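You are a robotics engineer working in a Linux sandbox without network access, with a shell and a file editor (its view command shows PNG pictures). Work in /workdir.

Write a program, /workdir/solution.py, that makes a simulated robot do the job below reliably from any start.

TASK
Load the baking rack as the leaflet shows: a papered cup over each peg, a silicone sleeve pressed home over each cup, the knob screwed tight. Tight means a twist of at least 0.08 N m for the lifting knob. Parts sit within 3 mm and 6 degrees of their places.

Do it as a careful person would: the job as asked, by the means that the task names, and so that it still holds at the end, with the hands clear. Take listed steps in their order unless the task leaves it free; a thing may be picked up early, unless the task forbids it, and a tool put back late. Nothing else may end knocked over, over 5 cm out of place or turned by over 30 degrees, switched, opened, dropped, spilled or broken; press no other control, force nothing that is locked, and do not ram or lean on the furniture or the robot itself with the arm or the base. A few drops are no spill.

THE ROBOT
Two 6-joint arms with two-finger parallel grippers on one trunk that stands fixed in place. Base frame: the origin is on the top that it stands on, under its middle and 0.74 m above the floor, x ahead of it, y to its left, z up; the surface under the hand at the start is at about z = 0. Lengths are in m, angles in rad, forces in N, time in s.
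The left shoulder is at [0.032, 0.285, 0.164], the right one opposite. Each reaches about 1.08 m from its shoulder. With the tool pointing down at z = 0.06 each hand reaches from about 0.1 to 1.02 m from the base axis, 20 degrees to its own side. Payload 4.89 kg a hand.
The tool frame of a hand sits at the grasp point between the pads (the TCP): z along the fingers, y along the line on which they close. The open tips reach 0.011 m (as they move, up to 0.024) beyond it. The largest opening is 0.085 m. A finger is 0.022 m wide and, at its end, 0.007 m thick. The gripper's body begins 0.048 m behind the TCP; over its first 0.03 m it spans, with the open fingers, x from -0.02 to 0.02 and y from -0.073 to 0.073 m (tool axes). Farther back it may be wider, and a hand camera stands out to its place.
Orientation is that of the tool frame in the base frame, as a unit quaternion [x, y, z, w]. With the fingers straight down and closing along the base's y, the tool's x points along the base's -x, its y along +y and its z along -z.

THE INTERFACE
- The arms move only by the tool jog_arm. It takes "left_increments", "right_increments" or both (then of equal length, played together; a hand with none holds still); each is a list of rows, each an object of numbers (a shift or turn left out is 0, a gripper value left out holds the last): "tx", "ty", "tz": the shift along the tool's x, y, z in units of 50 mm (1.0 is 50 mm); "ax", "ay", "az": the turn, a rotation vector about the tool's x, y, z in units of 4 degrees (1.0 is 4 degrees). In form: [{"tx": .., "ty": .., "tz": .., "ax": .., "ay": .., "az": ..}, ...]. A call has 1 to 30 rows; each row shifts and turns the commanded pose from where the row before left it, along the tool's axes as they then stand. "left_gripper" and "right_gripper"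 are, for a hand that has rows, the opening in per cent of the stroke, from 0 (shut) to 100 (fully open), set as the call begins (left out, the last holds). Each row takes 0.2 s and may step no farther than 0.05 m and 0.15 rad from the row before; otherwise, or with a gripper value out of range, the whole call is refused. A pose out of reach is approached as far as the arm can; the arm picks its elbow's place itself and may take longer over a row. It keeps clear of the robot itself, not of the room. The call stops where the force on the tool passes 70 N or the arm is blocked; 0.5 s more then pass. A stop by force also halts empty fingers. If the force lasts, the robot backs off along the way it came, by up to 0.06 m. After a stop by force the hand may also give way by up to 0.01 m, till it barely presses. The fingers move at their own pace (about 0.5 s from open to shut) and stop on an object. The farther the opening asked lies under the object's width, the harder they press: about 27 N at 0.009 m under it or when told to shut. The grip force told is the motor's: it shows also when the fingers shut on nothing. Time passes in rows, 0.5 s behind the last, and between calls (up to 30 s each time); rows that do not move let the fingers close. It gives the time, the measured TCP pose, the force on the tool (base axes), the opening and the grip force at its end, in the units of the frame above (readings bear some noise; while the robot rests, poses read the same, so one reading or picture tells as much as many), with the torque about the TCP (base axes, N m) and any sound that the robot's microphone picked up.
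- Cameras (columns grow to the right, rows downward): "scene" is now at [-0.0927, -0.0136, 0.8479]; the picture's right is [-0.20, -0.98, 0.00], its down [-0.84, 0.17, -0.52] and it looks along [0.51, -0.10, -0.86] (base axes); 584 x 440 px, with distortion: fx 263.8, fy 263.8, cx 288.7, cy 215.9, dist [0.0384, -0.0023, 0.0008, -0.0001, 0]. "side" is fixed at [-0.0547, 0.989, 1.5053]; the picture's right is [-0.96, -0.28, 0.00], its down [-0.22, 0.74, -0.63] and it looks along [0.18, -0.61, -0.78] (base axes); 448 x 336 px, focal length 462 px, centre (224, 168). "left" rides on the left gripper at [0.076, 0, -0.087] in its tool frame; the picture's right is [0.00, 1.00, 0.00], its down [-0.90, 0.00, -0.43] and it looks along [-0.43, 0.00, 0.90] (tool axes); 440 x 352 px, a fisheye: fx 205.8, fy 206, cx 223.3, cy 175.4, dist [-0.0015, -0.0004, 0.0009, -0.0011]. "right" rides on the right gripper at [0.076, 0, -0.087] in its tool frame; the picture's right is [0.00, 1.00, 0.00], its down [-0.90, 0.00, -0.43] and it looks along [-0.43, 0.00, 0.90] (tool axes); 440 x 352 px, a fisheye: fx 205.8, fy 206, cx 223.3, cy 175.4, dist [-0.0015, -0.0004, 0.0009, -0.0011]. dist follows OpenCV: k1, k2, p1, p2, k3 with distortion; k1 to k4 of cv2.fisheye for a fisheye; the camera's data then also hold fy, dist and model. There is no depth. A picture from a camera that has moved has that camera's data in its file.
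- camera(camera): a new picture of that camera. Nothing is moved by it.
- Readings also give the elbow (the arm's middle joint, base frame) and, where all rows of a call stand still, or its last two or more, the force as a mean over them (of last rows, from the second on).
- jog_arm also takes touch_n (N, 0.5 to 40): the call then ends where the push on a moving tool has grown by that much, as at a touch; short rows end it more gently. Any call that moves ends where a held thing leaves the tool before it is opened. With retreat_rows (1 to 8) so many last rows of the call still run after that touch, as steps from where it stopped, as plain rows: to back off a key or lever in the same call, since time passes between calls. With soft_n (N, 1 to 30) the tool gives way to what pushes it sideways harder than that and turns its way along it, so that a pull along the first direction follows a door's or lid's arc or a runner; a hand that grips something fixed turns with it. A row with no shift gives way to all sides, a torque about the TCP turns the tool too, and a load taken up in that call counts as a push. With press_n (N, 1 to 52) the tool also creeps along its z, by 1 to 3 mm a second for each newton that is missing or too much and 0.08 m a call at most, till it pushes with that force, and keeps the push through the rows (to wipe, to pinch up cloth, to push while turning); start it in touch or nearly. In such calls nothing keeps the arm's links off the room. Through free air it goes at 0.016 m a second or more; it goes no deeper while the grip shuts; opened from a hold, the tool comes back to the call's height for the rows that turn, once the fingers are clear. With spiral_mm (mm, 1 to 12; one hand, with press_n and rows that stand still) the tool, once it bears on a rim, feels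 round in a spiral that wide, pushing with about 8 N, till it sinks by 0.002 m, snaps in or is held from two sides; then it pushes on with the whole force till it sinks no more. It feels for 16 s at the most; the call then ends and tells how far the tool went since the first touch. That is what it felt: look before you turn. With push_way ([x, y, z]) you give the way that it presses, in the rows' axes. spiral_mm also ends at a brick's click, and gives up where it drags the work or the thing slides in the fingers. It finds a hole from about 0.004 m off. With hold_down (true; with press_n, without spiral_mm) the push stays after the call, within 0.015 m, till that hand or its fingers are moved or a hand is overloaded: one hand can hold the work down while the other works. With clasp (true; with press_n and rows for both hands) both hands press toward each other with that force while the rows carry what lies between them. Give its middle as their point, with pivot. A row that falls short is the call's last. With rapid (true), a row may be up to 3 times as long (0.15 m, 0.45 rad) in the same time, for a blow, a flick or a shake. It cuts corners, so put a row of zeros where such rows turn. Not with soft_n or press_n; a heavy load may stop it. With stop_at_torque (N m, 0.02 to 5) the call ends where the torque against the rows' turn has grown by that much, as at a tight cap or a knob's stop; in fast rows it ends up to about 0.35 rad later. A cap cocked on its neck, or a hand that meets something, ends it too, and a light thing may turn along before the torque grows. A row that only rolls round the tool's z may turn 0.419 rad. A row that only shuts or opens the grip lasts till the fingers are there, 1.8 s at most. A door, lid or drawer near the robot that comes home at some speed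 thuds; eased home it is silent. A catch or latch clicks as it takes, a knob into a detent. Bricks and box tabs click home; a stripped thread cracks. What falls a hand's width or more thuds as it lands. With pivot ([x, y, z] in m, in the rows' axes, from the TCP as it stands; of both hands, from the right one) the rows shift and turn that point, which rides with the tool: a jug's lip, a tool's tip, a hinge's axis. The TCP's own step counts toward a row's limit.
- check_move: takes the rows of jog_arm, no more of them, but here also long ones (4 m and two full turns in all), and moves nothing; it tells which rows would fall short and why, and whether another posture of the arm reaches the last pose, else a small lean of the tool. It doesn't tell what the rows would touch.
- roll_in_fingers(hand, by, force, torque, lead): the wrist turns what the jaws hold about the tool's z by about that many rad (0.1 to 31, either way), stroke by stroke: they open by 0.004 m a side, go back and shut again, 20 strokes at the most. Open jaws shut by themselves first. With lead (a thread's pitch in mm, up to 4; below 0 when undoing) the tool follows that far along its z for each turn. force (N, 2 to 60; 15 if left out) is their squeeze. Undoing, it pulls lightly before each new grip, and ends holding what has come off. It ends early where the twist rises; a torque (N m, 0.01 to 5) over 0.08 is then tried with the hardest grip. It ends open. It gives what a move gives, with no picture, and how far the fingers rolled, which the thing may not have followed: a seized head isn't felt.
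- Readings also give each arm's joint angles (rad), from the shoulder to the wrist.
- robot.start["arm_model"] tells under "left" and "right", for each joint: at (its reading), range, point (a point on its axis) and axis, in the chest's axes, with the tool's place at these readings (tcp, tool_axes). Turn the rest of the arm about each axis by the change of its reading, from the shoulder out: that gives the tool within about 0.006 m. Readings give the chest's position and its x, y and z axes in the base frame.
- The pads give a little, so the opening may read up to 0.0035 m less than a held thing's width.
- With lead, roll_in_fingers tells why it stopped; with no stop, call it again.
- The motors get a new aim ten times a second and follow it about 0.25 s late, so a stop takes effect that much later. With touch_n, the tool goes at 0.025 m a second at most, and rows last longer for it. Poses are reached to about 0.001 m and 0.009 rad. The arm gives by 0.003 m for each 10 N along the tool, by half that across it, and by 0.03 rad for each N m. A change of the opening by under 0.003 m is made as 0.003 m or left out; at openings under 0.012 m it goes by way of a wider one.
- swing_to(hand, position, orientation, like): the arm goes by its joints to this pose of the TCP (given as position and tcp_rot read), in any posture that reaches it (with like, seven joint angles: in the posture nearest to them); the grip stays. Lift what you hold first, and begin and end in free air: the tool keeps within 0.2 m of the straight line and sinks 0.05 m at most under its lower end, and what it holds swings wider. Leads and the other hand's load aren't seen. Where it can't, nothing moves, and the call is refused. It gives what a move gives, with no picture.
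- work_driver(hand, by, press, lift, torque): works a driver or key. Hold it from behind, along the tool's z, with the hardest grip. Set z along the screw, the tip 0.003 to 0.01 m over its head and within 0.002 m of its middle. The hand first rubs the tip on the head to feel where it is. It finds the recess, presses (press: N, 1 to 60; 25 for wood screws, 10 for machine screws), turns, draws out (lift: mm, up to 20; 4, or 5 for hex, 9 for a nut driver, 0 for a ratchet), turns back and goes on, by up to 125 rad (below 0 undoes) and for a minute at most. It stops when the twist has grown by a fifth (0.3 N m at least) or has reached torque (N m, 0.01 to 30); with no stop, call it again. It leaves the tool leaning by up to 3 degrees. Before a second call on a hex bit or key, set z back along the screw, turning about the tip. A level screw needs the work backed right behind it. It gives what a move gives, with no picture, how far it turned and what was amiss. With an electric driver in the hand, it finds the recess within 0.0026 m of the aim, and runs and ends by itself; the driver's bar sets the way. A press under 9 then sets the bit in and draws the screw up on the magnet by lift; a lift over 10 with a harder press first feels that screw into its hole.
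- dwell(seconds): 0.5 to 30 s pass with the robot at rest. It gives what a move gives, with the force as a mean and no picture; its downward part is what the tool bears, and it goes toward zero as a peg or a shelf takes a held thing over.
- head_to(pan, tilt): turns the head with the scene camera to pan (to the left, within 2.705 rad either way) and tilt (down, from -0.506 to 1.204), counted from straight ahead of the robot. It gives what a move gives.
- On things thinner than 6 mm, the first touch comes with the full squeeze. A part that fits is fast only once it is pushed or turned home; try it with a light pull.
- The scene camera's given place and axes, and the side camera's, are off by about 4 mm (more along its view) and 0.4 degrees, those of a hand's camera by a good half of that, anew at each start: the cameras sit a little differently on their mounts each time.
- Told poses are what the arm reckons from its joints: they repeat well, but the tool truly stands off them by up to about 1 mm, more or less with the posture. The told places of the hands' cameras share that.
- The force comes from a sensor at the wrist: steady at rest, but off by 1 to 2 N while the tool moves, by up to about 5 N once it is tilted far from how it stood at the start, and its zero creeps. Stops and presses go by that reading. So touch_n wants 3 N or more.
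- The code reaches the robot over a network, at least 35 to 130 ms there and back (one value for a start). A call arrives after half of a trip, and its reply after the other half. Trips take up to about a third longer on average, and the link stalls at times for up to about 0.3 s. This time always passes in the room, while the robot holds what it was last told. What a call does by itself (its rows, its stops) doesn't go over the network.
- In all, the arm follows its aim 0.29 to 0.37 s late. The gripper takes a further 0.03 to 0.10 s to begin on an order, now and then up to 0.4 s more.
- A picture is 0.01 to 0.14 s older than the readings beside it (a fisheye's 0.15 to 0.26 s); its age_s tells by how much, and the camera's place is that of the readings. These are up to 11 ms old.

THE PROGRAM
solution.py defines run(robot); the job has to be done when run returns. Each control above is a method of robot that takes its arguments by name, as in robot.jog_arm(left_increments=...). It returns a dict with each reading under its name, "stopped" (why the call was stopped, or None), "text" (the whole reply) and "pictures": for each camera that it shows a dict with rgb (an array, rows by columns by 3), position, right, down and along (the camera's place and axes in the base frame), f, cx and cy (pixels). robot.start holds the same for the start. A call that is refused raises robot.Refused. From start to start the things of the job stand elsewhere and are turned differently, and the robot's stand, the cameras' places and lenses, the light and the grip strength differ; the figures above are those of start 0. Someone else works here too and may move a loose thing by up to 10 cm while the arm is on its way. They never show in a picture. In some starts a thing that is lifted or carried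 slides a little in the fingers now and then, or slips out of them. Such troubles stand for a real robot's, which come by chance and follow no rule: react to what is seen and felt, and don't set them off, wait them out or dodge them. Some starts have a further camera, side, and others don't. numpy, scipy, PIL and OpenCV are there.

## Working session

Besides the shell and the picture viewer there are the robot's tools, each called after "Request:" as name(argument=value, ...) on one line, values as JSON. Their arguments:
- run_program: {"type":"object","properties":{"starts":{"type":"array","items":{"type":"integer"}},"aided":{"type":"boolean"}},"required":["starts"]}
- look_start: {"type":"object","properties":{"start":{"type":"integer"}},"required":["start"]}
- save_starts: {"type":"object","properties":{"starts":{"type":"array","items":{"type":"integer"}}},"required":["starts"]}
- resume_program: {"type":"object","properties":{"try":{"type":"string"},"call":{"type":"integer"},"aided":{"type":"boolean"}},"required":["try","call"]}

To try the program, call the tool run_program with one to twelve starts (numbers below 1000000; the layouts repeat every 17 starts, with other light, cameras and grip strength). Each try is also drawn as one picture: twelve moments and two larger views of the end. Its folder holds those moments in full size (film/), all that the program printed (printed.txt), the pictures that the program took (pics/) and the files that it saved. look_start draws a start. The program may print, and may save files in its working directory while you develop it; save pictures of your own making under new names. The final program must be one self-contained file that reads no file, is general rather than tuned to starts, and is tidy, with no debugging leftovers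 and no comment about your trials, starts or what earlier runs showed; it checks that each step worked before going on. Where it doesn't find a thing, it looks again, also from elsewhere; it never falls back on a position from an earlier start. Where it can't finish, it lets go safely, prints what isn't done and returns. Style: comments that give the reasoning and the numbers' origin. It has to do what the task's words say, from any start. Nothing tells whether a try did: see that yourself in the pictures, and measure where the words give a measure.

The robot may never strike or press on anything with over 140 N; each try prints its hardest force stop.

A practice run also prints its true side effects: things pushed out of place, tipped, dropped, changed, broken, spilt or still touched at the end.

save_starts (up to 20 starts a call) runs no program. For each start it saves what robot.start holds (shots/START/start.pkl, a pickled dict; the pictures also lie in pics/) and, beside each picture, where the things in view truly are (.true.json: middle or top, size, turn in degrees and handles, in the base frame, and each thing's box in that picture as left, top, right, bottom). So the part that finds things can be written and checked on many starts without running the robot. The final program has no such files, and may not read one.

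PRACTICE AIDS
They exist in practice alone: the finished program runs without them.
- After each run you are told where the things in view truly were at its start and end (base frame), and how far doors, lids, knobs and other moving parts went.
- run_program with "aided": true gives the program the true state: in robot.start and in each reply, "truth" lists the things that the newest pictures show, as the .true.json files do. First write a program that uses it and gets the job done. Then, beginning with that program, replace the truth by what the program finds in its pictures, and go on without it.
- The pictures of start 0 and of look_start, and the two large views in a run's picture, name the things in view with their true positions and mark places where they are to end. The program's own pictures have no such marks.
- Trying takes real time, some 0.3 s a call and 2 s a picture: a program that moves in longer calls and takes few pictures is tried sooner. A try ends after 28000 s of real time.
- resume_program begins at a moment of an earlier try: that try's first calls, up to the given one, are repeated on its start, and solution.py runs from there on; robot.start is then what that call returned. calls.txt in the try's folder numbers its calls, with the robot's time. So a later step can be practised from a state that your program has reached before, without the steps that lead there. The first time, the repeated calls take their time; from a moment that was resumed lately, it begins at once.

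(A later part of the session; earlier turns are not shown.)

```bash
cd /workdir && cat src/30_arm.py src/40_vision.py
```

```text
# ------------------------------------------------------------------ the arms

HANDS = ("left", "right")
OTHER = {"left": "right", "right": "left"}
STROKE = 0.085  # largest opening

# From robot.start["arm_model"], for the right arm; the left one is its mirror image.
SHOULDER = np.array([0.06, -0.42, 0.164])
UPPER_ARM, FOREARM, WRIST_OFFSET, WRIST_LINK, HAND_LENGTH = 0.425, 0.392, 0.134, 0.100, 0.242
MIRROR = {"right": np.ones(3), "left": np.array([1.0, -1.0, 1.0])}
# The joints' ranges less a margin (the fixed third joint left out). The wrist's bend is
# also kept 0.35 rad from straight, where the arm is singular.
JOINT_LOW = np.array([-2.8, -1.55, 0.25, -1.05, 0.35, -2.9])
JOINT_HIGH = np.array([2.8, 1.85, 2.78, 4.65, 2.79, 2.9])
HAND_CAMERA = np.array([0.076, 0.0, -0.087])  # in the tool frame


def fingertip(opening):
    """How far the tips reach beyond the TCP: they ride on 57.5 mm links, 0.011 m when open."""
    return np.sqrt(0.0575**2 - (opening / 2 - 0.0055) ** 2) - 0.033


def arm_plane(heading):
    c, s, zero = np.cos(heading), np.sin(heading), np.zeros_like(heading)
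    return np.stack([c, s, zero], -1), np.stack([-s, c, zero], -1)


def joints_for(hand, poses):
    """Joint angles, elbow up, for the pose(s), and whether they are within reach."""
    tcp, x, z = (poses[..., :3, k] * MIRROR[hand] for k in (3, 0, 2))
    wrist = tcp - HAND_LENGTH * z - SHOULDER
    radius = np.maximum(np.hypot(wrist[..., 0], wrist[..., 1]), 1e-6)
    heading = np.arctan2(wrist[..., 1], wrist[..., 0]) - np.arcsin(np.minimum(WRIST_OFFSET / radius, 1))
    ahead, inward = arm_plane(heading)
    link = unit(np.cross(z, inward))
    out, high = dot(wrist - WRIST_LINK * link, ahead), (wrist - WRIST_LINK * link)[..., 2]
    cos_elbow = (out**2 + high**2 - UPPER_ARM**2 - FOREARM**2) / (2 * UPPER_ARM * FOREARM)
    elbow = np.arccos(np.clip(cos_elbow, -1, 1))
    shoulder = np.arctan2(out, high) - np.arctan2(FOREARM * np.sin(elbow), UPPER_ARM + FOREARM * np.cos(elbow))
    pitch = shoulder + elbow - np.arctan2(-link[..., 2], dot(link, ahead))
    bend = np.arccos(np.clip(dot(z, inward), -1, 1))
    roll = np.arctan2(dot(np.cross(-link, x), z), dot(-link, x))
    q = np.stack([heading, shoulder, elbow, pitch, bend, roll], -1)
    return q, (radius > WRIST_OFFSET + 0.015) & np.all((q > JOINT_LOW) & (q < JOINT_HIGH), -1)


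def skeleton(hand, q):
    """The tool pose(s) for joint angles, and balls (middles, radii) that fill the arm's links."""
    ahead, inward = arm_plane(q[..., 0])
    shoulder, elbow, pitch, bend, roll = (q[..., k, None] for k in range(1, 6))
    root = SHOULDER + 0 * ahead
    knee = root + UPPER_ARM * (ahead * np.sin(shoulder) + UP * np.cos(shoulder))
    end = knee + FOREARM * (ahead * np.sin(shoulder + elbow) + UP * np.cos(shoulder + elbow))
    link = ahead * np.cos(shoulder + elbow - pitch) - UP * np.sin(shoulder + elbow - pitch)
    z = inward * np.cos(bend) + np.cross(inward, link) * np.sin(bend)
    x = -link * np.cos(roll) - np.cross(z, link) * np.sin(roll)
    wrist = end + WRIST_OFFSET * inward + WRIST_LINK * link
    side = WRIST_OFFSET * inward
    links = [  # from, to, balls, radius: the housings and tubes as the cameras show them
        (root - 0.13 * UP, root + 0.02 * UP, 4, 0.07),
        (root + 0.04 * inward, root + 0.158 * inward, 4, 0.06),
        (root + side, knee + side, 9, 0.052),
        (knee + 0.03 * inward, knee + 0.147 * inward, 3, 0.057),
        (knee, end, 9, 0.042),
        (end - 0.013 * inward, end + side, 4, 0.042),
        (end + side + 0.04 * link, wrist + 0.01 * link, 2, 0.042),
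        (wrist - 0.02 * z, wrist + 0.07 * z, 3, 0.042),
    ]
    middles = np.stack([a + t * (b - a) for a, b, n, _ in links for t in np.linspace(0, 1, n)], -2)
    radii = np.concatenate([np.full(n, r) for _, _, n, r in links])
    x, z, tcp = (v * MIRROR[hand] for v in (x, z, wrist + HAND_LENGTH * z))
    return pose(tcp, np.stack([x, np.cross(z, x), z], -1)), middles * MIRROR[hand], radii


TRUNK_BALLS = 17  # of skeleton(): base, shoulder and upper arm, which the same arm's hand can meet
WRIST_BALLS = 9  # of skeleton(): the last ones, from the forearm's end on


def gripper_balls(opening):
    """Balls (middles in the tool frame, radii) that fill the gripper and its camera."""
    half, tip = opening / 2, fingertip(opening)
    balls = [(0, 0, -0.135, 0.040), (0, 0, -0.105, 0.040), (0.045, 0, -0.11, 0.020), (0.080, 0, -0.10, 0.024)]
    for s in (-1, 1):
        balls += [(0, s * 0.018, -0.068, 0.022),
                  (0, s * (0.052 + 0.15 * half), tip - 0.090, 0.015),
                  (0, s * (0.034 + 0.55 * half), tip - 0.069, 0.017),
                  (0, s * (half + 0.016), tip - 0.047, 0.016)]
        for x in (-1, 1):
            balls += [(x * 0.005, s * (half + 0.006), tip - 0.022, 0.007),
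                      (x * 0.007, s * (half + 0.004), tip - 0.011, 0.0047),
                      (x * 0.008, s * (half + 0.0035), tip - 0.003, 0.0037)]
    balls = np.array(balls)
    return balls[:, :3], balls[:, 3]


# The head's stand: a foot under the robot's middle and a pole that leans back to the scene camera.
STAND = (np.linspace([0.025, 0.0, 0.03], [-0.10, 0.0, 0.80], 16), np.linspace(0.06, 0.035, 16))


def robot_balls(hand, q, opening):
    """All balls of one arm with its gripper, for one posture."""
    tool, middles, radii = skeleton(hand, q)
    fingers, finger_radii = gripper_balls(opening)
    return np.vstack([middles, carry(tool, fingers)]), np.r_[radii, finger_radii]


def ball_distance(middles, radii, others, other_radii):
    """Least distance between two sets of balls."""
    squared = (dot(middles, middles)[..., :, None] + dot(others, others)[..., None, :]
               - 2 * middles @ np.swapaxes(others, -1, -2))
    return (np.sqrt(np.maximum(squared, 0)) - radii[:, None] - other_radii).min((-1, -2))


def robot_shapes(hands):
    """Sets of balls whose hulls hide the robot in a picture; hands gives each hand's pose and opening."""
    shapes = [(STAND[0][k:k + 2], STAND[1][k:k + 2]) for k in range(len(STAND[1]) - 1)]
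    for hand, (tool, opening) in hands.items():
        _, middles, radii = skeleton(hand, joints_for(hand, tool)[0])
        shapes += [(middles[k:k + 1], 1.2 * radii[k:k + 1]) for k in range(len(radii))]
        middles, radii = gripper_balls(opening)
        groups = [np.r_[0, 1, 4, 14], np.r_[4:8], np.r_[7:14], np.r_[14:18], np.r_[17:24]]  # body, then links and tip of each finger
        shapes += [(carry(tool, middles[group]), 1.15 * radii[group]) for group in groups]
    return shapes


# ------------------------------------------------------------------ pictures

def ramp(value, zero, one):
    return np.clip((value - zero) / (one - zero), 0, 1)


def nudge(six):
    """The small motion for a shift and a rotation vector."""
    return pose(six[:3], cv2.Rodrigues(np.asarray(six[3:], float))[0])


def sample(image, pixels, how=cv2.INTER_LINEAR):
    """The image at any array of pixel places; zero outside."""
    flat = pixels.reshape(-1, 2).astype(np.float32)
    rows = np.pad(flat, ((0, 1024 - len(flat) % 1024), (0, 0))).reshape(-1, 1024, 2)  # remap wants a 2-d map
    values = cv2.remap(image, rows, None, how).reshape((-1,) + image.shape[2:])[:len(flat)]
    return values.reshape(pixels.shape[:-1] + image.shape[2:])


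class Camera:
    """What is learnt about a hand camera: how it sits off its told place, and its colour cast."""

    def __init__(self):
        self.mount = np.eye(4)
        self.board_hue = None


class View:
    """One picture of a hand camera, with the robot's own parts masked."""

    FIELD = 1.09  # rad from the lens's axis; beyond 1.12 the picture is black

    def __init__(self, picture, camera, robot_shapes):
        u, _, v = np.linalg.svd(np.c_[picture["right"], picture["down"], picture["along"]])
        self.told, self.camera = pose(picture["position"], u @ v), camera
        self.focus = np.array([picture["f"], picture["fy"]])
        self.centre = np.array([picture["cx"], picture["cy"]]) - 0.5  # told from the first pixel's corner
        self.distortion = np.r_[picture["dist"][::-1], 1.0]

        rgb = cv2.GaussianBlur(picture["rgb"].astype(np.float32), (0, 0), 0.6)
        red, green, blue = np.moveaxis(rgb, -1, 0)
        # For edges: linear in the colours, so that blur does not shift them, and with hue
        # weighted up, since a white cup can be just as bright as the board.
        self.colour = np.dstack([rgb.mean(-1), 2 * (red - blue), 2 * green - red - blue]) / np.percentile(rgb, 75)
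        self.glare = ramp(rgb.max(-1), 240, 250)  # hue is lost where a colour clips
        # For areas: logs, whose differences hardly change in shadow.
        red, green, blue = np.moveaxis(np.log(rgb + 8), -1, 0)
        self.light, self.hue = green, red - blue
        self.green = ramp(green - (red + blue) / 2, 0.15, 0.35)

        rows, columns = np.indices(rgb.shape[:2])
        in_lens = np.hypot(columns - self.centre[0], rows - self.centre[1]) < self.FIELD * self.focus[0]
        self.free = np.float32(in_lens & ~self.cover(self.ball_points(*shape) for shape in robot_shapes))
        if camera.board_hue is None:  # the board is the bluest large area in the first, wide view
            camera.board_hue = np.percentile(self.hue[(self.free > 0) & (self.green == 0)], 10)

    @property
    def frame(self):
        return self.told @ self.camera.mount

    @property
    def eye(self):
        return self.frame[:3, 3]

    def project(self, points, frame=None):
        frame = self.frame if frame is None else frame
        local = (points - frame[:3, 3]) @ frame[:3, :3]
        off_axis = np.hypot(local[..., 0], local[..., 1]) + 1e-12
        angle = np.arctan2(off_axis, local[..., 2])
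        scale = angle * np.polyval(self.distortion, np.minimum(angle, 1.2) ** 2) / off_axis
        return self.centre + self.focus * local[..., :2] * scale[..., None]

    def ball_points(self, middles, radii):
        """Points round the outlines of balls."""
        circle = ring(1.0, 0.0, np.linspace(0, 2 * np.pi, 12, endpoint=False))
        facing = frame_at(middles, unit(middles - self.eye))
        return carry(facing, radii[:, None, None] * circle).reshape(-1, 3)

    def cover(self, shapes):
        """The pixels covered by convex shapes, each given by points on it."""
        mask = np.zeros(self.hue.shape, np.uint8)
        for points in shapes:
            pixels = self.project(points)
            ahead = np.linalg.norm((pixels - self.centre) / self.focus, axis=1) < 1.7
            if ahead.sum() > 2:
                cv2.fillConvexPoly(mask, cv2.convexHull(np.rint(pixels[ahead]).astype(np.int32)), 1)
        return mask > 0

    @property
    def warmth(self):
        """0 on the blue board, about 0.25 on white, grey and black things, 1 on the wooden top."""
        return (self.hue - self.camera.board_hue) / 0.55

    def likeness(self, kind):
        """For each pixel, from 0 to 1, how much it looks like that kind of part; None is the board."""
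        if kind is SLEEVE:  # seen from above it is a ring
            return np.maximum(self.green, ndimage.binary_fill_holes(self.green > 0.5) & (self.green <= 0.5))
        if kind is None:
            return (1 - self.green) * ramp(self.warmth, 0.8, 0.5)
        if kind is KNOB:  # darker than what lies round it, by more than a shadow is
            round_it = cv2.morphologyEx(self.light, cv2.MORPH_CLOSE, np.ones((61, 61), np.uint8))
            return (1 - self.green) * ramp(round_it - self.light, 0.25, 0.55)
        return (1 - self.green) * np.maximum(ramp(self.warmth, 0.06, 0.16), self.glare) * ramp(self.warmth, 0.8, 0.6)

    def edges_near(self, pixels, normals, reach):
        """How far along each normal the clearest edge lies, and a weight from 0 to 1 for it."""
        steps = np.arange(-reach - 0.5, reach + 0.51, 0.25)
        places = pixels[:, None] + steps[:, None] * normals[:, None]
        beside = normals[:, None, ::-1] * [0.7, -0.7]  # averaging along the edge evens out grain
        profile = (sample(self.colour, places + beside, cv2.INTER_CUBIC) + sample(self.colour, places - beside, cv2.INTER_CUBIC)) / 2
        slope, steps = np.linalg.norm(profile[:, 4:] - profile[:, :-4], axis=-1), steps[2:-2]
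        slope[:, 1:-1] *= (slope[:, 1:-1] >= slope[:, :-2]) & (slope[:, 1:-1] >= slope[:, 2:])
        slope[:, [0, -1]] = 0
        best = (np.sqrt(slope) * np.exp(-(steps / reach) ** 2 / 2)).argmax(1)
        return steps[best], ramp(slope[np.arange(len(best)), best], 0.02, 0.10)


# ------------------------------------------------------------------ fitting shapes to pictures

def outline(part, eye, bounds_only=False):
    """Points on a round part's visible edges (or only on those that bound it), and the edges' directions."""
    frame = part.frame
    local = (eye - part.foot) @ frame[:3, :3]
    far, bearing = np.hypot(*local[:2]) + 1e-9, np.arctan2(local[1], local[0])
    rims = np.array([(0.0, 0.0), *part.kind.rims, (part.kind.height, 0.0)])
    rise, flare = np.diff(rims, axis=0).T
    # The face between two rims is seen where the cosine of the angle from the eye's bearing is over this.
    limit = (rims[:-1, 1] + flare * (local[2] - rims[:-1, 0]) / np.maximum(rise, 1e-9)) / far
    points, directions = [], []
    for k, (height, radius) in enumerate(part.kind.rims):
        angles = np.linspace(0, 2 * np.pi, int(radius / 0.0006), endpoint=False)
        below, above = np.cos(angles) > limit[k], np.cos(angles) > limit[k + 1]
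        circles = [(radius, angles[below != above if bounds_only else below | above])]
        if part.kind.wall and not bounds_only and (above if k else below).all():
            circles.append((radius - part.kind.wall, angles))
        for circle_radius, seen in circles:
            points.append(ring(circle_radius, height, bearing + seen))
            directions.append(ring(1.0, 0.0, bearing + seen + np.pi / 2))
        if abs(limit[k + 1]) < 1:
            t = (np.arange(int(rise[k + 1] / 0.004))[:, None] + 0.5) * 0.004 / max(rise[k + 1], 1e-9)
            for angle in bearing + np.arccos(limit[k + 1]) * np.array([-1, 1]):
                low, high = ring(rims[k + 1:k + 3, 1], rims[k + 1:k + 3, 0], angle)
                points.append(low + t * (high - low))
                directions.append(0 * t + unit(high - low))
    return carry(frame, np.vstack(points)), np.vstack(directions) @ frame[:3, :3].T


def edges_of(parts, others=()):
    """A function that gives the parts' edges as an eye sees them, less those that a part hides."""
    def edges(eye):
        found = []
        for part in parts:
            points, directions = outline(part, eye)
            sight = points[:, None] + np.linspace(0.006, 0.126, 16)[:, None] * unit(eye - points)[:, None]
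            seen = np.ones(len(points), bool)
            for other in (*parts, *others):
                if other is not part and np.linalg.norm(other.middle - part.middle) < 0.16:
                    seen &= other.distance(sight).min(1) > 0
            found.append((points[seen], directions[seen]))
        return tuple(map(np.vstack, zip(*found)))
    return edges


def polygon_edges(corners):
    t = np.linspace(0.05, 0.95, 24)[:, None]
    points = np.vstack([a + t * (b - a) for a, b in zip(corners, corners[1:])])
    return lambda eye: (points, np.repeat(unit(np.diff(corners, axis=0)), len(t), axis=0))


def in_picture(view, points, directions, frame=None):
    """Pixels of edge points and the edges' normals there."""
    pixels = view.project(points, frame)
    return pixels, unit(view.project(points + 1e-4 * directions, frame) - pixels)[:, ::-1] * [1, -1]


# How far a fit may move a thing: standard deviations of the shift (m) and the turn (rad), in its frame.
SLIDE = np.array([0.01, 0.01, 1e-6, 1e-6, 1e-6, 0.1])
ANY_WAY = np.array([0.01, 0.01, 0.004, 0.2, 0.2, 1e-6])
MOUNT = np.array([0.002, 0.002, 0.003, 0.004, 0.004, 0.004])  # a good half of 4 mm and 0.4 degrees


def fit(views, edges, frame, spread, reaches=(4, 3, 2, 1.5, 1.5), calibrate=False):
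    """Moves edges about a frame until they lie on the pictures' edges, each time looking less far (pixels).
    Gives the motion and the share of the edges that were found. With calibrate, all views are
    from one camera, and its mount is fitted too."""
    def motion(x):
        return frame @ nudge(x[:6]) @ np.linalg.inv(frame)

    def cameras(x):  # as seen from the unmoved edges
        back, mount = np.linalg.inv(motion(x)), nudge(x[6:]) if calibrate else np.eye(4)
        return [back @ view.frame @ mount for view in views]

    spread = np.r_[spread, MOUNT] if calibrate else spread
    x = np.zeros(len(spread))
    for reach in reaches:
        sightings, offsets, weights = [], [], []
        for view, camera in zip(views, cameras(x)):
            points, directions = edges(camera[:3, 3])
            pixels, normals = in_picture(view, points, directions, camera)
            free = sample(view.free, pixels) > 0.99
            sightings.append((points[free], pixels[free], normals[free]))
            offset, weight = view.edges_near(pixels[free], normals[free], reach)
            offsets.append(offset)
            weights.append(weight)
        offsets, weights = np.concatenate(offsets), np.concatenate(weights)
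        slopes = np.transpose([np.concatenate([dot(view.project(points, camera) - pixels, normals)
                                               for view, camera, (points, pixels, normals) in zip(views, cameras(x + step), sightings)])
                               for step in 1e-5 * np.eye(len(x))]) / 1e-5
        step = np.zeros(len(x))
        for _ in range(6):  # least squares with Cauchy weights, so that stray edges count little
            trust = weights / (1 + ((offsets - slopes @ step) / (0.3 * reach)) ** 2)
            step = np.linalg.solve(slopes.T @ (trust[:, None] * slopes) + np.diag(spread**-2.0),
                                   slopes.T @ (trust * offsets) - x / spread**2)
        x += step
    if calibrate:
        views[0].camera.mount = views[0].camera.mount @ nudge(x[6:])
    return motion(x), (weights * (np.abs(offsets - slopes @ step) < 0.8)).sum() / max(len(weights), 20)


def best_place(views, kind, inside, outside, xs, ys, yaws=(0.0,)):
    """The level frame that puts the inside points on pixels like that kind and the outside points off them,
    with the contrast between the two (1 at best)."""
    frames = flat_frame(*(grid.ravel() for grid in np.meshgrid(xs, ys, yaws)))
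    images = [np.dstack([view.likeness(kind) * view.free, view.free]) for view in views]
    shares = []
    for points in (carry(frames, inside), carry(frames, outside)):
        like, free = sum(sample(image, view.project(points)).sum(1) for view, image in zip(views, images)).T
        shares.append((like + 1) / (free + 2))
    contrast = shares[0] - shares[1]
    return frames[contrast.argmax()], contrast.max()


def rectangle(half_x, half_y, z):
    return np.array([(half_x * x, half_y * y, z) for x, y in ((1, 1), (-1, 1), (-1, -1), (1, -1), (1, 1))])


def find_board(views):
    inside, outside = (polygon_edges(rectangle(*(BOARD_HALF[:2] + margin), BOARD_TOP))(None)[0][::3] for margin in (-0.008, 0.008))
    frame, contrast = best_place(views, None, inside, outside, np.arange(0.15, 0.46, 0.008), np.arange(-0.2, 0.21, 0.008), np.radians(np.arange(-12, 13, 3)))
    motion, found = fit(views, polygon_edges(carry(frame, rectangle(*BOARD_HALF[:2], BOARD_TOP))), frame, SLIDE, (6, 4, 3, 2))
    return motion @ frame if contrast > 0.5 and found > 0.3 else None


def sheet_corners(margin=0.0, length=LEAFLET_LENGTH):
    """The leaflet's front, in its frame: down one side, along the lower edge and up the other."""
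    y = LEAFLET_WIDTH / 2 + margin
    return carry(SHEET, np.array([(0, y, length), (0, y, -margin), (0, -y, -margin), (0, -y, length)]))


def find_leaflet(views):
    inside, outside = (polygon_edges(sheet_corners(margin, 0.1))(None)[0][::3] for margin in (-0.008, 0.008))
    frame, contrast = best_place(views, CUP, inside, outside, np.arange(0.36, 0.62, 0.006), np.arange(-0.3, 0.31, 0.012), np.radians(np.arange(-15, 16, 3)))
    motion, found = fit(views, polygon_edges(carry(frame, sheet_corners())), frame, SLIDE, (6, 4, 3, 2))
    return motion @ frame if contrast > 0.5 and found > 0.3 else None


def fit_rack(views, scene, reaches=(4, 3, 2, 1.5, 1.5), calibrate=False, hidden_by=()):
    """Brings the rack's place up to date; False, and no change, if it is not seen there."""
    motion, found = fit(views, edges_of(scene.rack_parts(), [*scene.loose, *hidden_by]), scene.rack, SLIDE, reaches, calibrate)
    if found > 0.45:
        scene.rack = motion @ scene.rack
    log("fit_rack", found, scene.rack[:2, 3])
    return found > 0.45


def find_rack(views, scene):
    """Looks for the rack's plate all over the board, then for the turn of its pegs."""
    angles = np.linspace(0, 2 * np.pi, 32, endpoint=False)
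    inside, outside = (ring(PLATE.radius + margin, PLATE_TOP, angles) for margin in (-0.006, 0.010))
    x, y = scene.board[:2, 3]
    place, _ = best_place(views, CUP, inside, outside, x + np.arange(-0.12, 0.12, 0.004), y + np.arange(-0.3, 0.3, 0.004))
    tries = []
    for yaw in np.radians(np.arange(-45, 45, 15)):
        scene.rack = place @ flat_frame(0.0, 0.0, yaw)
        motion, found = fit(views, edges_of(scene.rack_parts()), scene.rack, SLIDE, (5, 3, 2))
        tries.append((found, motion @ scene.rack))
    found, scene.rack = max(tries, key=lambda t: t[0])
    return found > 0.3


def load_at(views, scene, seat):
    """The thing at a seat of the rack: of the kinds that can be there, the one whose edges are found best, or None.
    The right kind scores 0.5 (grey on grey, in the hand's shadow) to 0.95, and at least 0.2 more than a wrong one."""
    others = scene.rack_parts()[:-1]
    foot, fits = others.pop(seat).foot, []
    for kind in (STUD, KNOB) if seat == POST_SEAT else (PEG, CUP, SLEEVE):
        part, proud = Part(kind, foot, UP), kind in (SLEEVE, KNOB)  # until home, these stand some millimetres higher
        spread = np.array([0.001, 0.001, 0.004 if proud else 0.001, 0.02, 0.02, 1e-6])
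        motion, found = fit(views, edges_of([part], others), part.frame, spread, (8, 5, 3, 2, 1.5) if proud else (2, 1.5))
        fits.append((found, part.moved(motion)))
    log("load_at", seat, np.array([found for found, _ in fits]))
    found, part = max(fits, key=lambda result: result[0])
    return part if found > 0.42 else None
```

```bash
cd /workdir && cat src/45_parts.py src/50_motion.py
```

```text
# ------------------------------------------------------------------ finding the loose parts

def leaning(tilt, count):
    angles = np.linspace(0, 2 * np.pi, count, endpoint=False)
    return list(ring(np.sin(np.radians(tilt)), np.cos(np.radians(tilt)), angles))


# The ways a part can come to rest: on an end, on the board's edge, propped against something, or on
# its side (the taper adds 6 degrees). The knob's outline is much the same either way up.
CONE_AXES = [UP, -UP] + leaning(18, 8) + leaning(40, 8) + leaning(65, 12) + leaning(96, 16) + leaning(160, 6)
REST_AXES = {CUP: CONE_AXES, SLEEVE: CONE_AXES, KNOB: [UP] + leaning(25, 8) + leaning(55, 8) + leaning(90, 12)[:6]}
# Less tilt than this is none: with one side on the 11 mm board, a part leans by 12 degrees or more, the knob by 20.
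LEAST_TILT = {CUP: np.radians(7), SLEEVE: np.radians(7), KNOB: np.radians(12)}
SEEN = 0.5  # a true part scores about 0.6 to 0.9
HOLE = 0.3  # the knob's hole is darker by about 0.9; the middle of its dome is not darker at all
SEARCH_AREA = (np.arange(0.02, 0.60, 0.005), np.arange(-0.53, 0.56, 0.005))


class Sighting:
    """Some views, with maps of how much each pixel looks like one kind of part. Pixels are left
    out where the leaflet (with its drawings of parts), the board's label or the rack could be mistaken for it."""

    def __init__(self, views, scene, kind):
        self.views, self.scene, self.kind = views, scene, kind
        sheet = carry(scene.leaflet, sheet_corners(0.004))
        strips = np.linspace(sheet[:2], sheet[:1:-1], 9)  # narrow, as the lens bends straight edges
        shapes = [np.linspace(*np.swapaxes(strips[k:k + 2], 0, 1), 8).reshape(-1, 3) for k in range(8)]
        shapes += [part.rim_points() for part in scene.rack_parts() if kind is CUP or part.kind is not PLATE]
        shapes += [carry(scene.board, LABEL)] * (kind is not SLEEVE)
        self.maps = []
        for view in views:
            known = view.free * ~view.cover(shapes)
            self.maps.append(np.float32(np.dstack([view.likeness(kind) * known, known])))

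    def spots(self, count):
        """The likeliest places: where a compact patch looks like the part in all views at once."""
        x, y = np.meshgrid(*SEARCH_AREA, indexing="ij")
        points = np.stack([x, y, 0 * x + BOARD_TOP / 2 + self.kind.height / 2], -1)
        like, known = np.moveaxis(sum(sample(image, view.project(points)) for view, image in zip(self.views, self.maps)), -1, 0)
        agreed = (like / (known + 0.3)) ** 2
        blob = ndimage.gaussian_filter(agreed, 2) - ndimage.gaussian_filter(agreed, 6)
        x, y, _ = np.moveaxis(carry(np.linalg.inv(self.scene.leaflet), points), -1, 0)
        open_top = (x < 0.005) | (np.abs(y) > LEAFLET_WIDTH / 2)
        open_top &= np.hypot(points[..., 0] - SHOULDER[0], np.abs(points[..., 1]) + SHOULDER[1]) > 0.085
        peaks = (blob == ndimage.maximum_filter(blob, 9)) & (blob > 0.06) & open_top
        return points[peaks][np.argsort(-blob[peaks])[:count]]

    def contrast(self, part, middles=None):
        """How well the part's outline parts like pixels from unlike ones (1 at best), with its middle
        at each of the middles, and how much of the outline could be judged (1 for a whole one)."""
        middles = part.middle[None] if middles is None else middles
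        gain = judged = 0
        for view, image in zip(self.views, self.maps):
            points, directions = outline(part, view.eye, bounds_only=True)
            pixels, normals = in_picture(view, points, directions)
            pixels -= view.project(part.middle)
            outward = normals * np.sign(dot(normals, pixels))[:, None] * max(1.5, 0.12 * np.linalg.norm(pixels, axis=1).mean())
            pixels = pixels + view.project(middles)[:, None]
            inner, outer = sample(image, pixels - outward), sample(image, pixels + outward)
            inner[self.scene.behind_board(points + (middles - part.middle)[:, None], view.eye)] = 0
            gain = gain + (inner[..., 0] * outer[..., 1] - outer[..., 0] * inner[..., 1]).mean(1)
            judged = judged + (inner[..., 1] * outer[..., 1]).mean(1)
        return gain / (judged + 0.1), judged

    def hole(self, part, end):
        """How much darker (log) the middle of the knob's foot (end -1) or top (1) is than the face round it."""
        face, darker = part.middle + end * part.axis * KNOB.height / 2, []
        for view in self.views:
            facing, pixel = end * unit(view.eye - face) @ part.axis, view.project(face)
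            if facing > 0.45 and sample(view.free, pixel) > 0.99:
                around = carry(frame_at(face, part.axis), ring(0.006, 0.0, np.arange(12) * np.pi / 6))
                near = sample(view.light, pixel + ring(1.0, 0.0, np.arange(6))[:, :2]).min()
                darker.append((np.linalg.norm(view.eye - face), np.percentile(sample(view.light, view.project(around)), 25) - near))
        return min(darker)[1] if darker else None

    def refined(self, part, spread=ANY_WAY):
        """The part fitted to the edges, and a score up to 1 for it."""
        def edges(eye):
            points, directions = edges_of([part], self.scene.rack_parts())(eye)
            seen = ~self.scene.behind_board(points, eye)
            return points[seen], directions[seen]

        motion, found = fit(self.views, edges, frame_at(part.middle, part.axis), spread, (3, 2, 1.5, 1.5))
        part = part.moved(motion)
        afloat = np.linalg.norm(self.scene.resting(self.kind, part.axis, part.middle) - part.middle)
        return part, (found + self.contrast(part)[0][0]) / 2 - 0.2 * ramp(afloat, 0.004, 0.012)

    def best_at(self, spot):
        """Tries all the ways to rest round a spot and fits the best few. Gives the part and its score."""
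        steps = np.arange(-0.015, 0.016, 0.003)
        places = spot + np.array([(x, y, 0) for x in steps for y in steps])
        guesses = []
        for axis in REST_AXES[self.kind]:
            middles = self.scene.resting(self.kind, axis, places)
            contrast, _ = self.contrast(Part.about(self.kind, spot, axis), middles)
            guesses.append((Part.about(self.kind, middles[contrast.argmax()], axis), contrast.max()))
        guesses.sort(key=lambda guess: -guess[1])
        if guesses[0][1] < 0.3:
            return guesses[0][0], 0.0
        part, score = max((self.refined(part) for part, _ in guesses[:4]), key=lambda result: result[1])
        if self.kind is KNOB and ((self.hole(part, 1) or 0) > HOLE or (self.hole(part, -1) or 1) < HOLE):
            part, score = self.refined(Part.about(KNOB, part.middle, -part.axis))
        if abs(part.axis[2]) > np.cos(LEAST_TILT[self.kind]):
            axis = np.sign(part.axis[2]) * UP
            middles = self.scene.resting(self.kind, axis, part.middle + ring(0.003, 0.0, np.arange(4) * np.pi / 2))
            height = middles[np.abs(middles[:, 2] - part.middle[2]).argmin(), 2]  # at the board's edge: on or off it
            if abs(height - part.middle[2]) < 0.006:
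                part, _ = self.refined(Part.about(self.kind, np.r_[part.middle[:2], height], axis), SLIDE)
        return part, score


def find_parts(views, scene, wanted):
    """The loose parts, as many of each kind as wanted at the most, the surest first."""
    candidates, parts = [], []
    for kind, count in wanted.items():
        sighting = Sighting(views, scene, kind)
        candidates += [sighting.best_at(spot) for spot in sighting.spots(count + 4 if count else 0)]
    for part, score in sorted(candidates, key=lambda candidate: -candidate[1]):
        apart = all(other.distance(part.middle) > 0.008 for other in parts)
        mirage = sum(other.kind is part.kind and other.distance(part.middle) < 0 for other in scene.empty) > 1
        if score > SEEN and apart and not mirage and sum(other.kind is part.kind for other in parts) < wanted[part.kind]:
            parts.append(part)
    return parts


# ------------------------------------------------------------------ moving

class Trouble(Exception):
    """A step did not work; the message says what was seen or felt."""


ROW_STEP, ROW_TURN = 0.035, 0.14  # a row's largest step here; the robot allows 0.05 m and 0.15 rad
# The robot keeps clear of itself by stopping short; these gaps between the balls of skeleton() avoid that.
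# By check_move, the true limits lie up to 0.01 m to either side of them, so room beyond them counts half.
OWN_ARM_GAP, OTHER_ARM_GAP, STAND_GAP = 0.030, 0.045, 0.010
GROUND_BONUS = 0.003  # the ground's height is known that much better than where things stand
FREE_AIR = 0.012  # clearance wanted on the way, beyond the margins
PADDING = 0.005  # of the model round the arm; it is used up only where there is no other way
CRUISE_HEIGHTS = (0.0, 0.12, 0.16, 0.20, 0.25, 0.30, 0.36)  # low ones first: what slips should not fall far
PARK = {"left": pose([0.56, 0.33, 0.35]), "right": pose([0.56, -0.30, 0.35])}


def rows_along(path):
    """The rows of jog_arm (in 50 mm and 4 degrees) that lead from each pose to the next."""
    steps = np.linalg.inv(path[:-1]) @ path[1:]
    values = np.c_[steps[:, :3, 3] / 0.05, Rotation.from_matrix(steps[:, :3, :3]).as_rotvec() / np.radians(4)]
    return [dict(zip(("tx", "ty", "tz", "ax", "ay", "az"), map(float, row))) for row in values]


def roll_rows(angle, step):
    """Rows that roll the tool about its own axis, by no more than that step each."""
    count = int(abs(angle) / step) + 1
    return [{"az": float(angle / count / np.radians(4))}] * count


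def swing(hand, a, b):
    """Poses from a to b, a row apart, with the joints turning evenly."""
    (qa, qb), _ = joints_for(hand, np.array([a, b]))
    fine = skeleton(hand, np.linspace(qa, qb, 200))[0]
    distance = np.linalg.norm(np.diff(fine[:, :3, 3], axis=0), axis=1)
    angle = Rotation.from_matrix(np.swapaxes(fine[:-1, :3, :3], 1, 2) @ fine[1:, :3, :3]).magnitude()
    effort = np.r_[0, np.cumsum(np.maximum(distance / ROW_STEP, angle / ROW_TURN))]
    t = np.interp(np.linspace(0, effort[-1], int(effort[-1]) + 2), effort, np.linspace(0, 1, 200))
    return skeleton(hand, qa + t[:, None] * (qb - qa))[0]


def ways(hand, start, goal):
    """The stops of ways up, across and down: direct ones, then by the middle of the top, then by chance postures."""
    def raised(end, height):
        return shifted(end, max(0.0, height - end[2, 3]) * UP)

    for between in ([], [pose([0.36, 0.15 if hand == "left" else -0.15, 0.28])]):
        for height in CRUISE_HEIGHTS:
            yield [raised(start, height), *between, raised(goal, height)]
    chance = np.random.default_rng(0)
    (qa, qb), _ = joints_for(hand, np.array([start, goal]))
    for _ in range(300):
        q = np.clip(qa + chance.random() * (qb - qa) + chance.normal(0, 0.35, 6), JOINT_LOW + 0.01, JOINT_HIGH - 0.01)
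        yield [raised(start, chance.uniform(0.05, 0.2)), skeleton(hand, q)[0], raised(goal, chance.uniform(0.05, 0.2))]


class Arms:
    """Moves the arms clear of the scene and of each other."""

    def __init__(self, robot, scene):
        self.robot, self.scene = robot, scene
        self.state = dict(robot.start)
        self.held = dict.fromkeys(HANDS)  # the part in each hand, in the tool's frame
        self.heard = ""
        self.shunned = {hand: [] for hand in HANDS}  # poses that the arm did not get to

    def tool(self, hand):
        return pose(self.state[hand + "_position"], Rotation.from_quat(self.state[hand + "_tcp_rot"]).as_matrix())

    def opening(self, hand):
        return self.state[hand + "_opening"]

    def balls(self, hand, at=None):
        return robot_balls(hand, joints_for(hand, self.tool(hand) if at is None else at)[0], self.opening(hand))

    def clearance(self, hand, poses, opening, but=None, held=None, other_at=None):
        """Room to spare (m, below 0 for none) at each pose, with the other hand where it is or at other_at."""
        q, reached = joints_for(hand, poses)
        out = np.full(len(poses), -1.0)
        if not reached.any():
            return out
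        tool, arm, arm_radii = skeleton(hand, q[reached])
        local, gripper_radii = gripper_balls(opening)
        gripper = carry(tool, local)
        outer, radii = np.concatenate([arm[:, TRUNK_BALLS:], gripper], 1), np.r_[arm_radii[TRUNK_BALLS:], gripper_radii]
        front = slice(-WRIST_BALLS - len(local), None)
        padded = 1.2 * radii  # the larger a ball, the rougher it is as a model
        ground = (self.scene.ground_distance(outer) - padded).min(1)
        room = [ground + np.minimum(GROUND_BONUS, 2 * ground),
                (self.scene.thing_distance(outer, but) - padded).min(1),
                (ball_distance(outer[:, front], radii[front], arm[:, :TRUNK_BALLS], arm_radii[:TRUNK_BALLS]) - OWN_ARM_GAP) / 2,
                (ball_distance(outer, radii, *self.balls(OTHER[hand], other_at)) - OTHER_ARM_GAP) / 2,
                (ball_distance(outer, radii, *STAND) - STAND_GAP) / 2]
        if held is not None:
            # Balls on the part's axis: they reach some 2 cm past its ends, as it may if it slides.
            rims = np.array([*held.kind.rims, (held.kind.height / 2, held.kind.radius)])
            middles = carry(tool, held.foot + rims[:, :1] * held.axis)
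            room.append((self.scene.thing_distance(middles, but) - rims[:, 1]).min(1))
            room.append((self.scene.ground_distance(middles) - rims[:, 1]).min(1))
        out[reached] = np.min(room, axis=0)
        for shunned in self.shunned[hand]:
            near = np.linalg.norm(poses[:, :3, 3] - shunned[:3, 3], axis=1) < 0.03
            out[near & (np.abs(poses[:, :3, :3] - shunned[:3, :3]).max((1, 2)) < 0.3)] = -1.0
        return out

    def route(self, hand, start, goal, opening, other_at=None):
        """The lowest way with room to spare, else the roomiest; None if none is clear."""
        def room(*legs):  # halfway between the rows too, or the thin post could slip through
            poses = np.concatenate([*legs, *((leg[1:] + leg[:-1]) / 2 for leg in legs)])
            return self.clearance(hand, poses, opening, held=self.held[hand], other_at=other_at).min()

        at_ends = [max(room(end[None]), -0.1) - 0.002 for end in (start, goal)]
        most, best = min(-PADDING, *at_ends), None
        for count, stops in enumerate(ways(hand, start, goal)):
            up, down = line(start, stops[0], ROW_STEP), line(stops[-1], goal, ROW_STEP)
            over = [swing(hand, a, b) for a, b in zip(stops, stops[1:])]
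            # Straight up and down, no more room is asked for than there is at that end.
            spare = min([room(*over)] + [left for left, at_end in zip((room(up), room(down)), at_ends) if left < at_end])
            if spare > most:
                legs = [leg[1:] for leg in (up, *over, down) if max(gap(leg[0], leg[-1])) > 1e-4]
                most, best = spare, np.concatenate([start[None]] + (legs or [goal[None]]))
            if best is not None and most >= (FREE_AIR if count < 2 * len(CRUISE_HEIGHTS) else min(0.0, *at_ends)):
                break
        return best

    def jog(self, hand, rows, opening=None, **options):
        """One call of jog_arm; gives why it stopped, or None."""
        options[hand + "_increments"] = rows
        if opening is not None:
            options[hand + "_gripper"] = float(np.clip(100 * opening / STROKE, 0, 100))
        reply = self.robot.jog_arm(**options)
        self.state.update(reply)
        self.heard += " " + str(reply.get("heard", ""))
        if self.held[hand] is not None and "left the tool" in (reply["stopped"] or ""):
            name, self.held[hand] = self.held[hand].kind.name, None
            raise Trouble(f"the {name} slipped out of the {hand} hand")
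        return reply["stopped"]

    def follow(self, hand, path, opening=None, **options):
        rows = rows_along(path)
        for first in range(0, len(rows), 30):
            stopped = self.jog(hand, rows[first:first + 30], opening, **options)
            if stopped:
                return stopped
        return None

    def grip(self, hand, opening):
        self.jog(hand, [{}], opening)

    def rest(self, seconds=0.5):
        self.state.update(self.robot.dwell(seconds=seconds))

    def straight(self, hand, goal, opening=None, step=0.02, **options):
        return self.follow(hand, line(self.tool(hand), goal, step, ROW_TURN), opening, **options)

    def check_arrival(self, hand, goal, stopped):
        distance, angle = gap(self.tool(hand), goal)
        if distance > 0.006 or angle > 0.04:
            log("short", hand, self.tool(hand)[:3].T, goal[:3, 3], self.opening(hand))
            self.shunned[hand].append(goal)
            raise Trouble(f"the {hand} hand ended {1000 * distance:.0f} mm from its goal ({stopped})")

    def travel(self, hand, goal, opening=None):
        """Takes a hand to a pose through free air, having parked the other one."""
        other = OTHER[hand]
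        if goal is not PARK[hand] and gap(self.tool(other), PARK[other])[0] > 0.01:
            self.travel(other, PARK[other])
        path = self.route(hand, self.tool(hand), goal, max(self.opening(hand), opening or 0))
        if path is None:
            self.shunned[hand].append(goal)
            raise Trouble(f"no clear way for the {hand} hand")
        self.check_arrival(hand, goal, self.follow(hand, path, opening))
```

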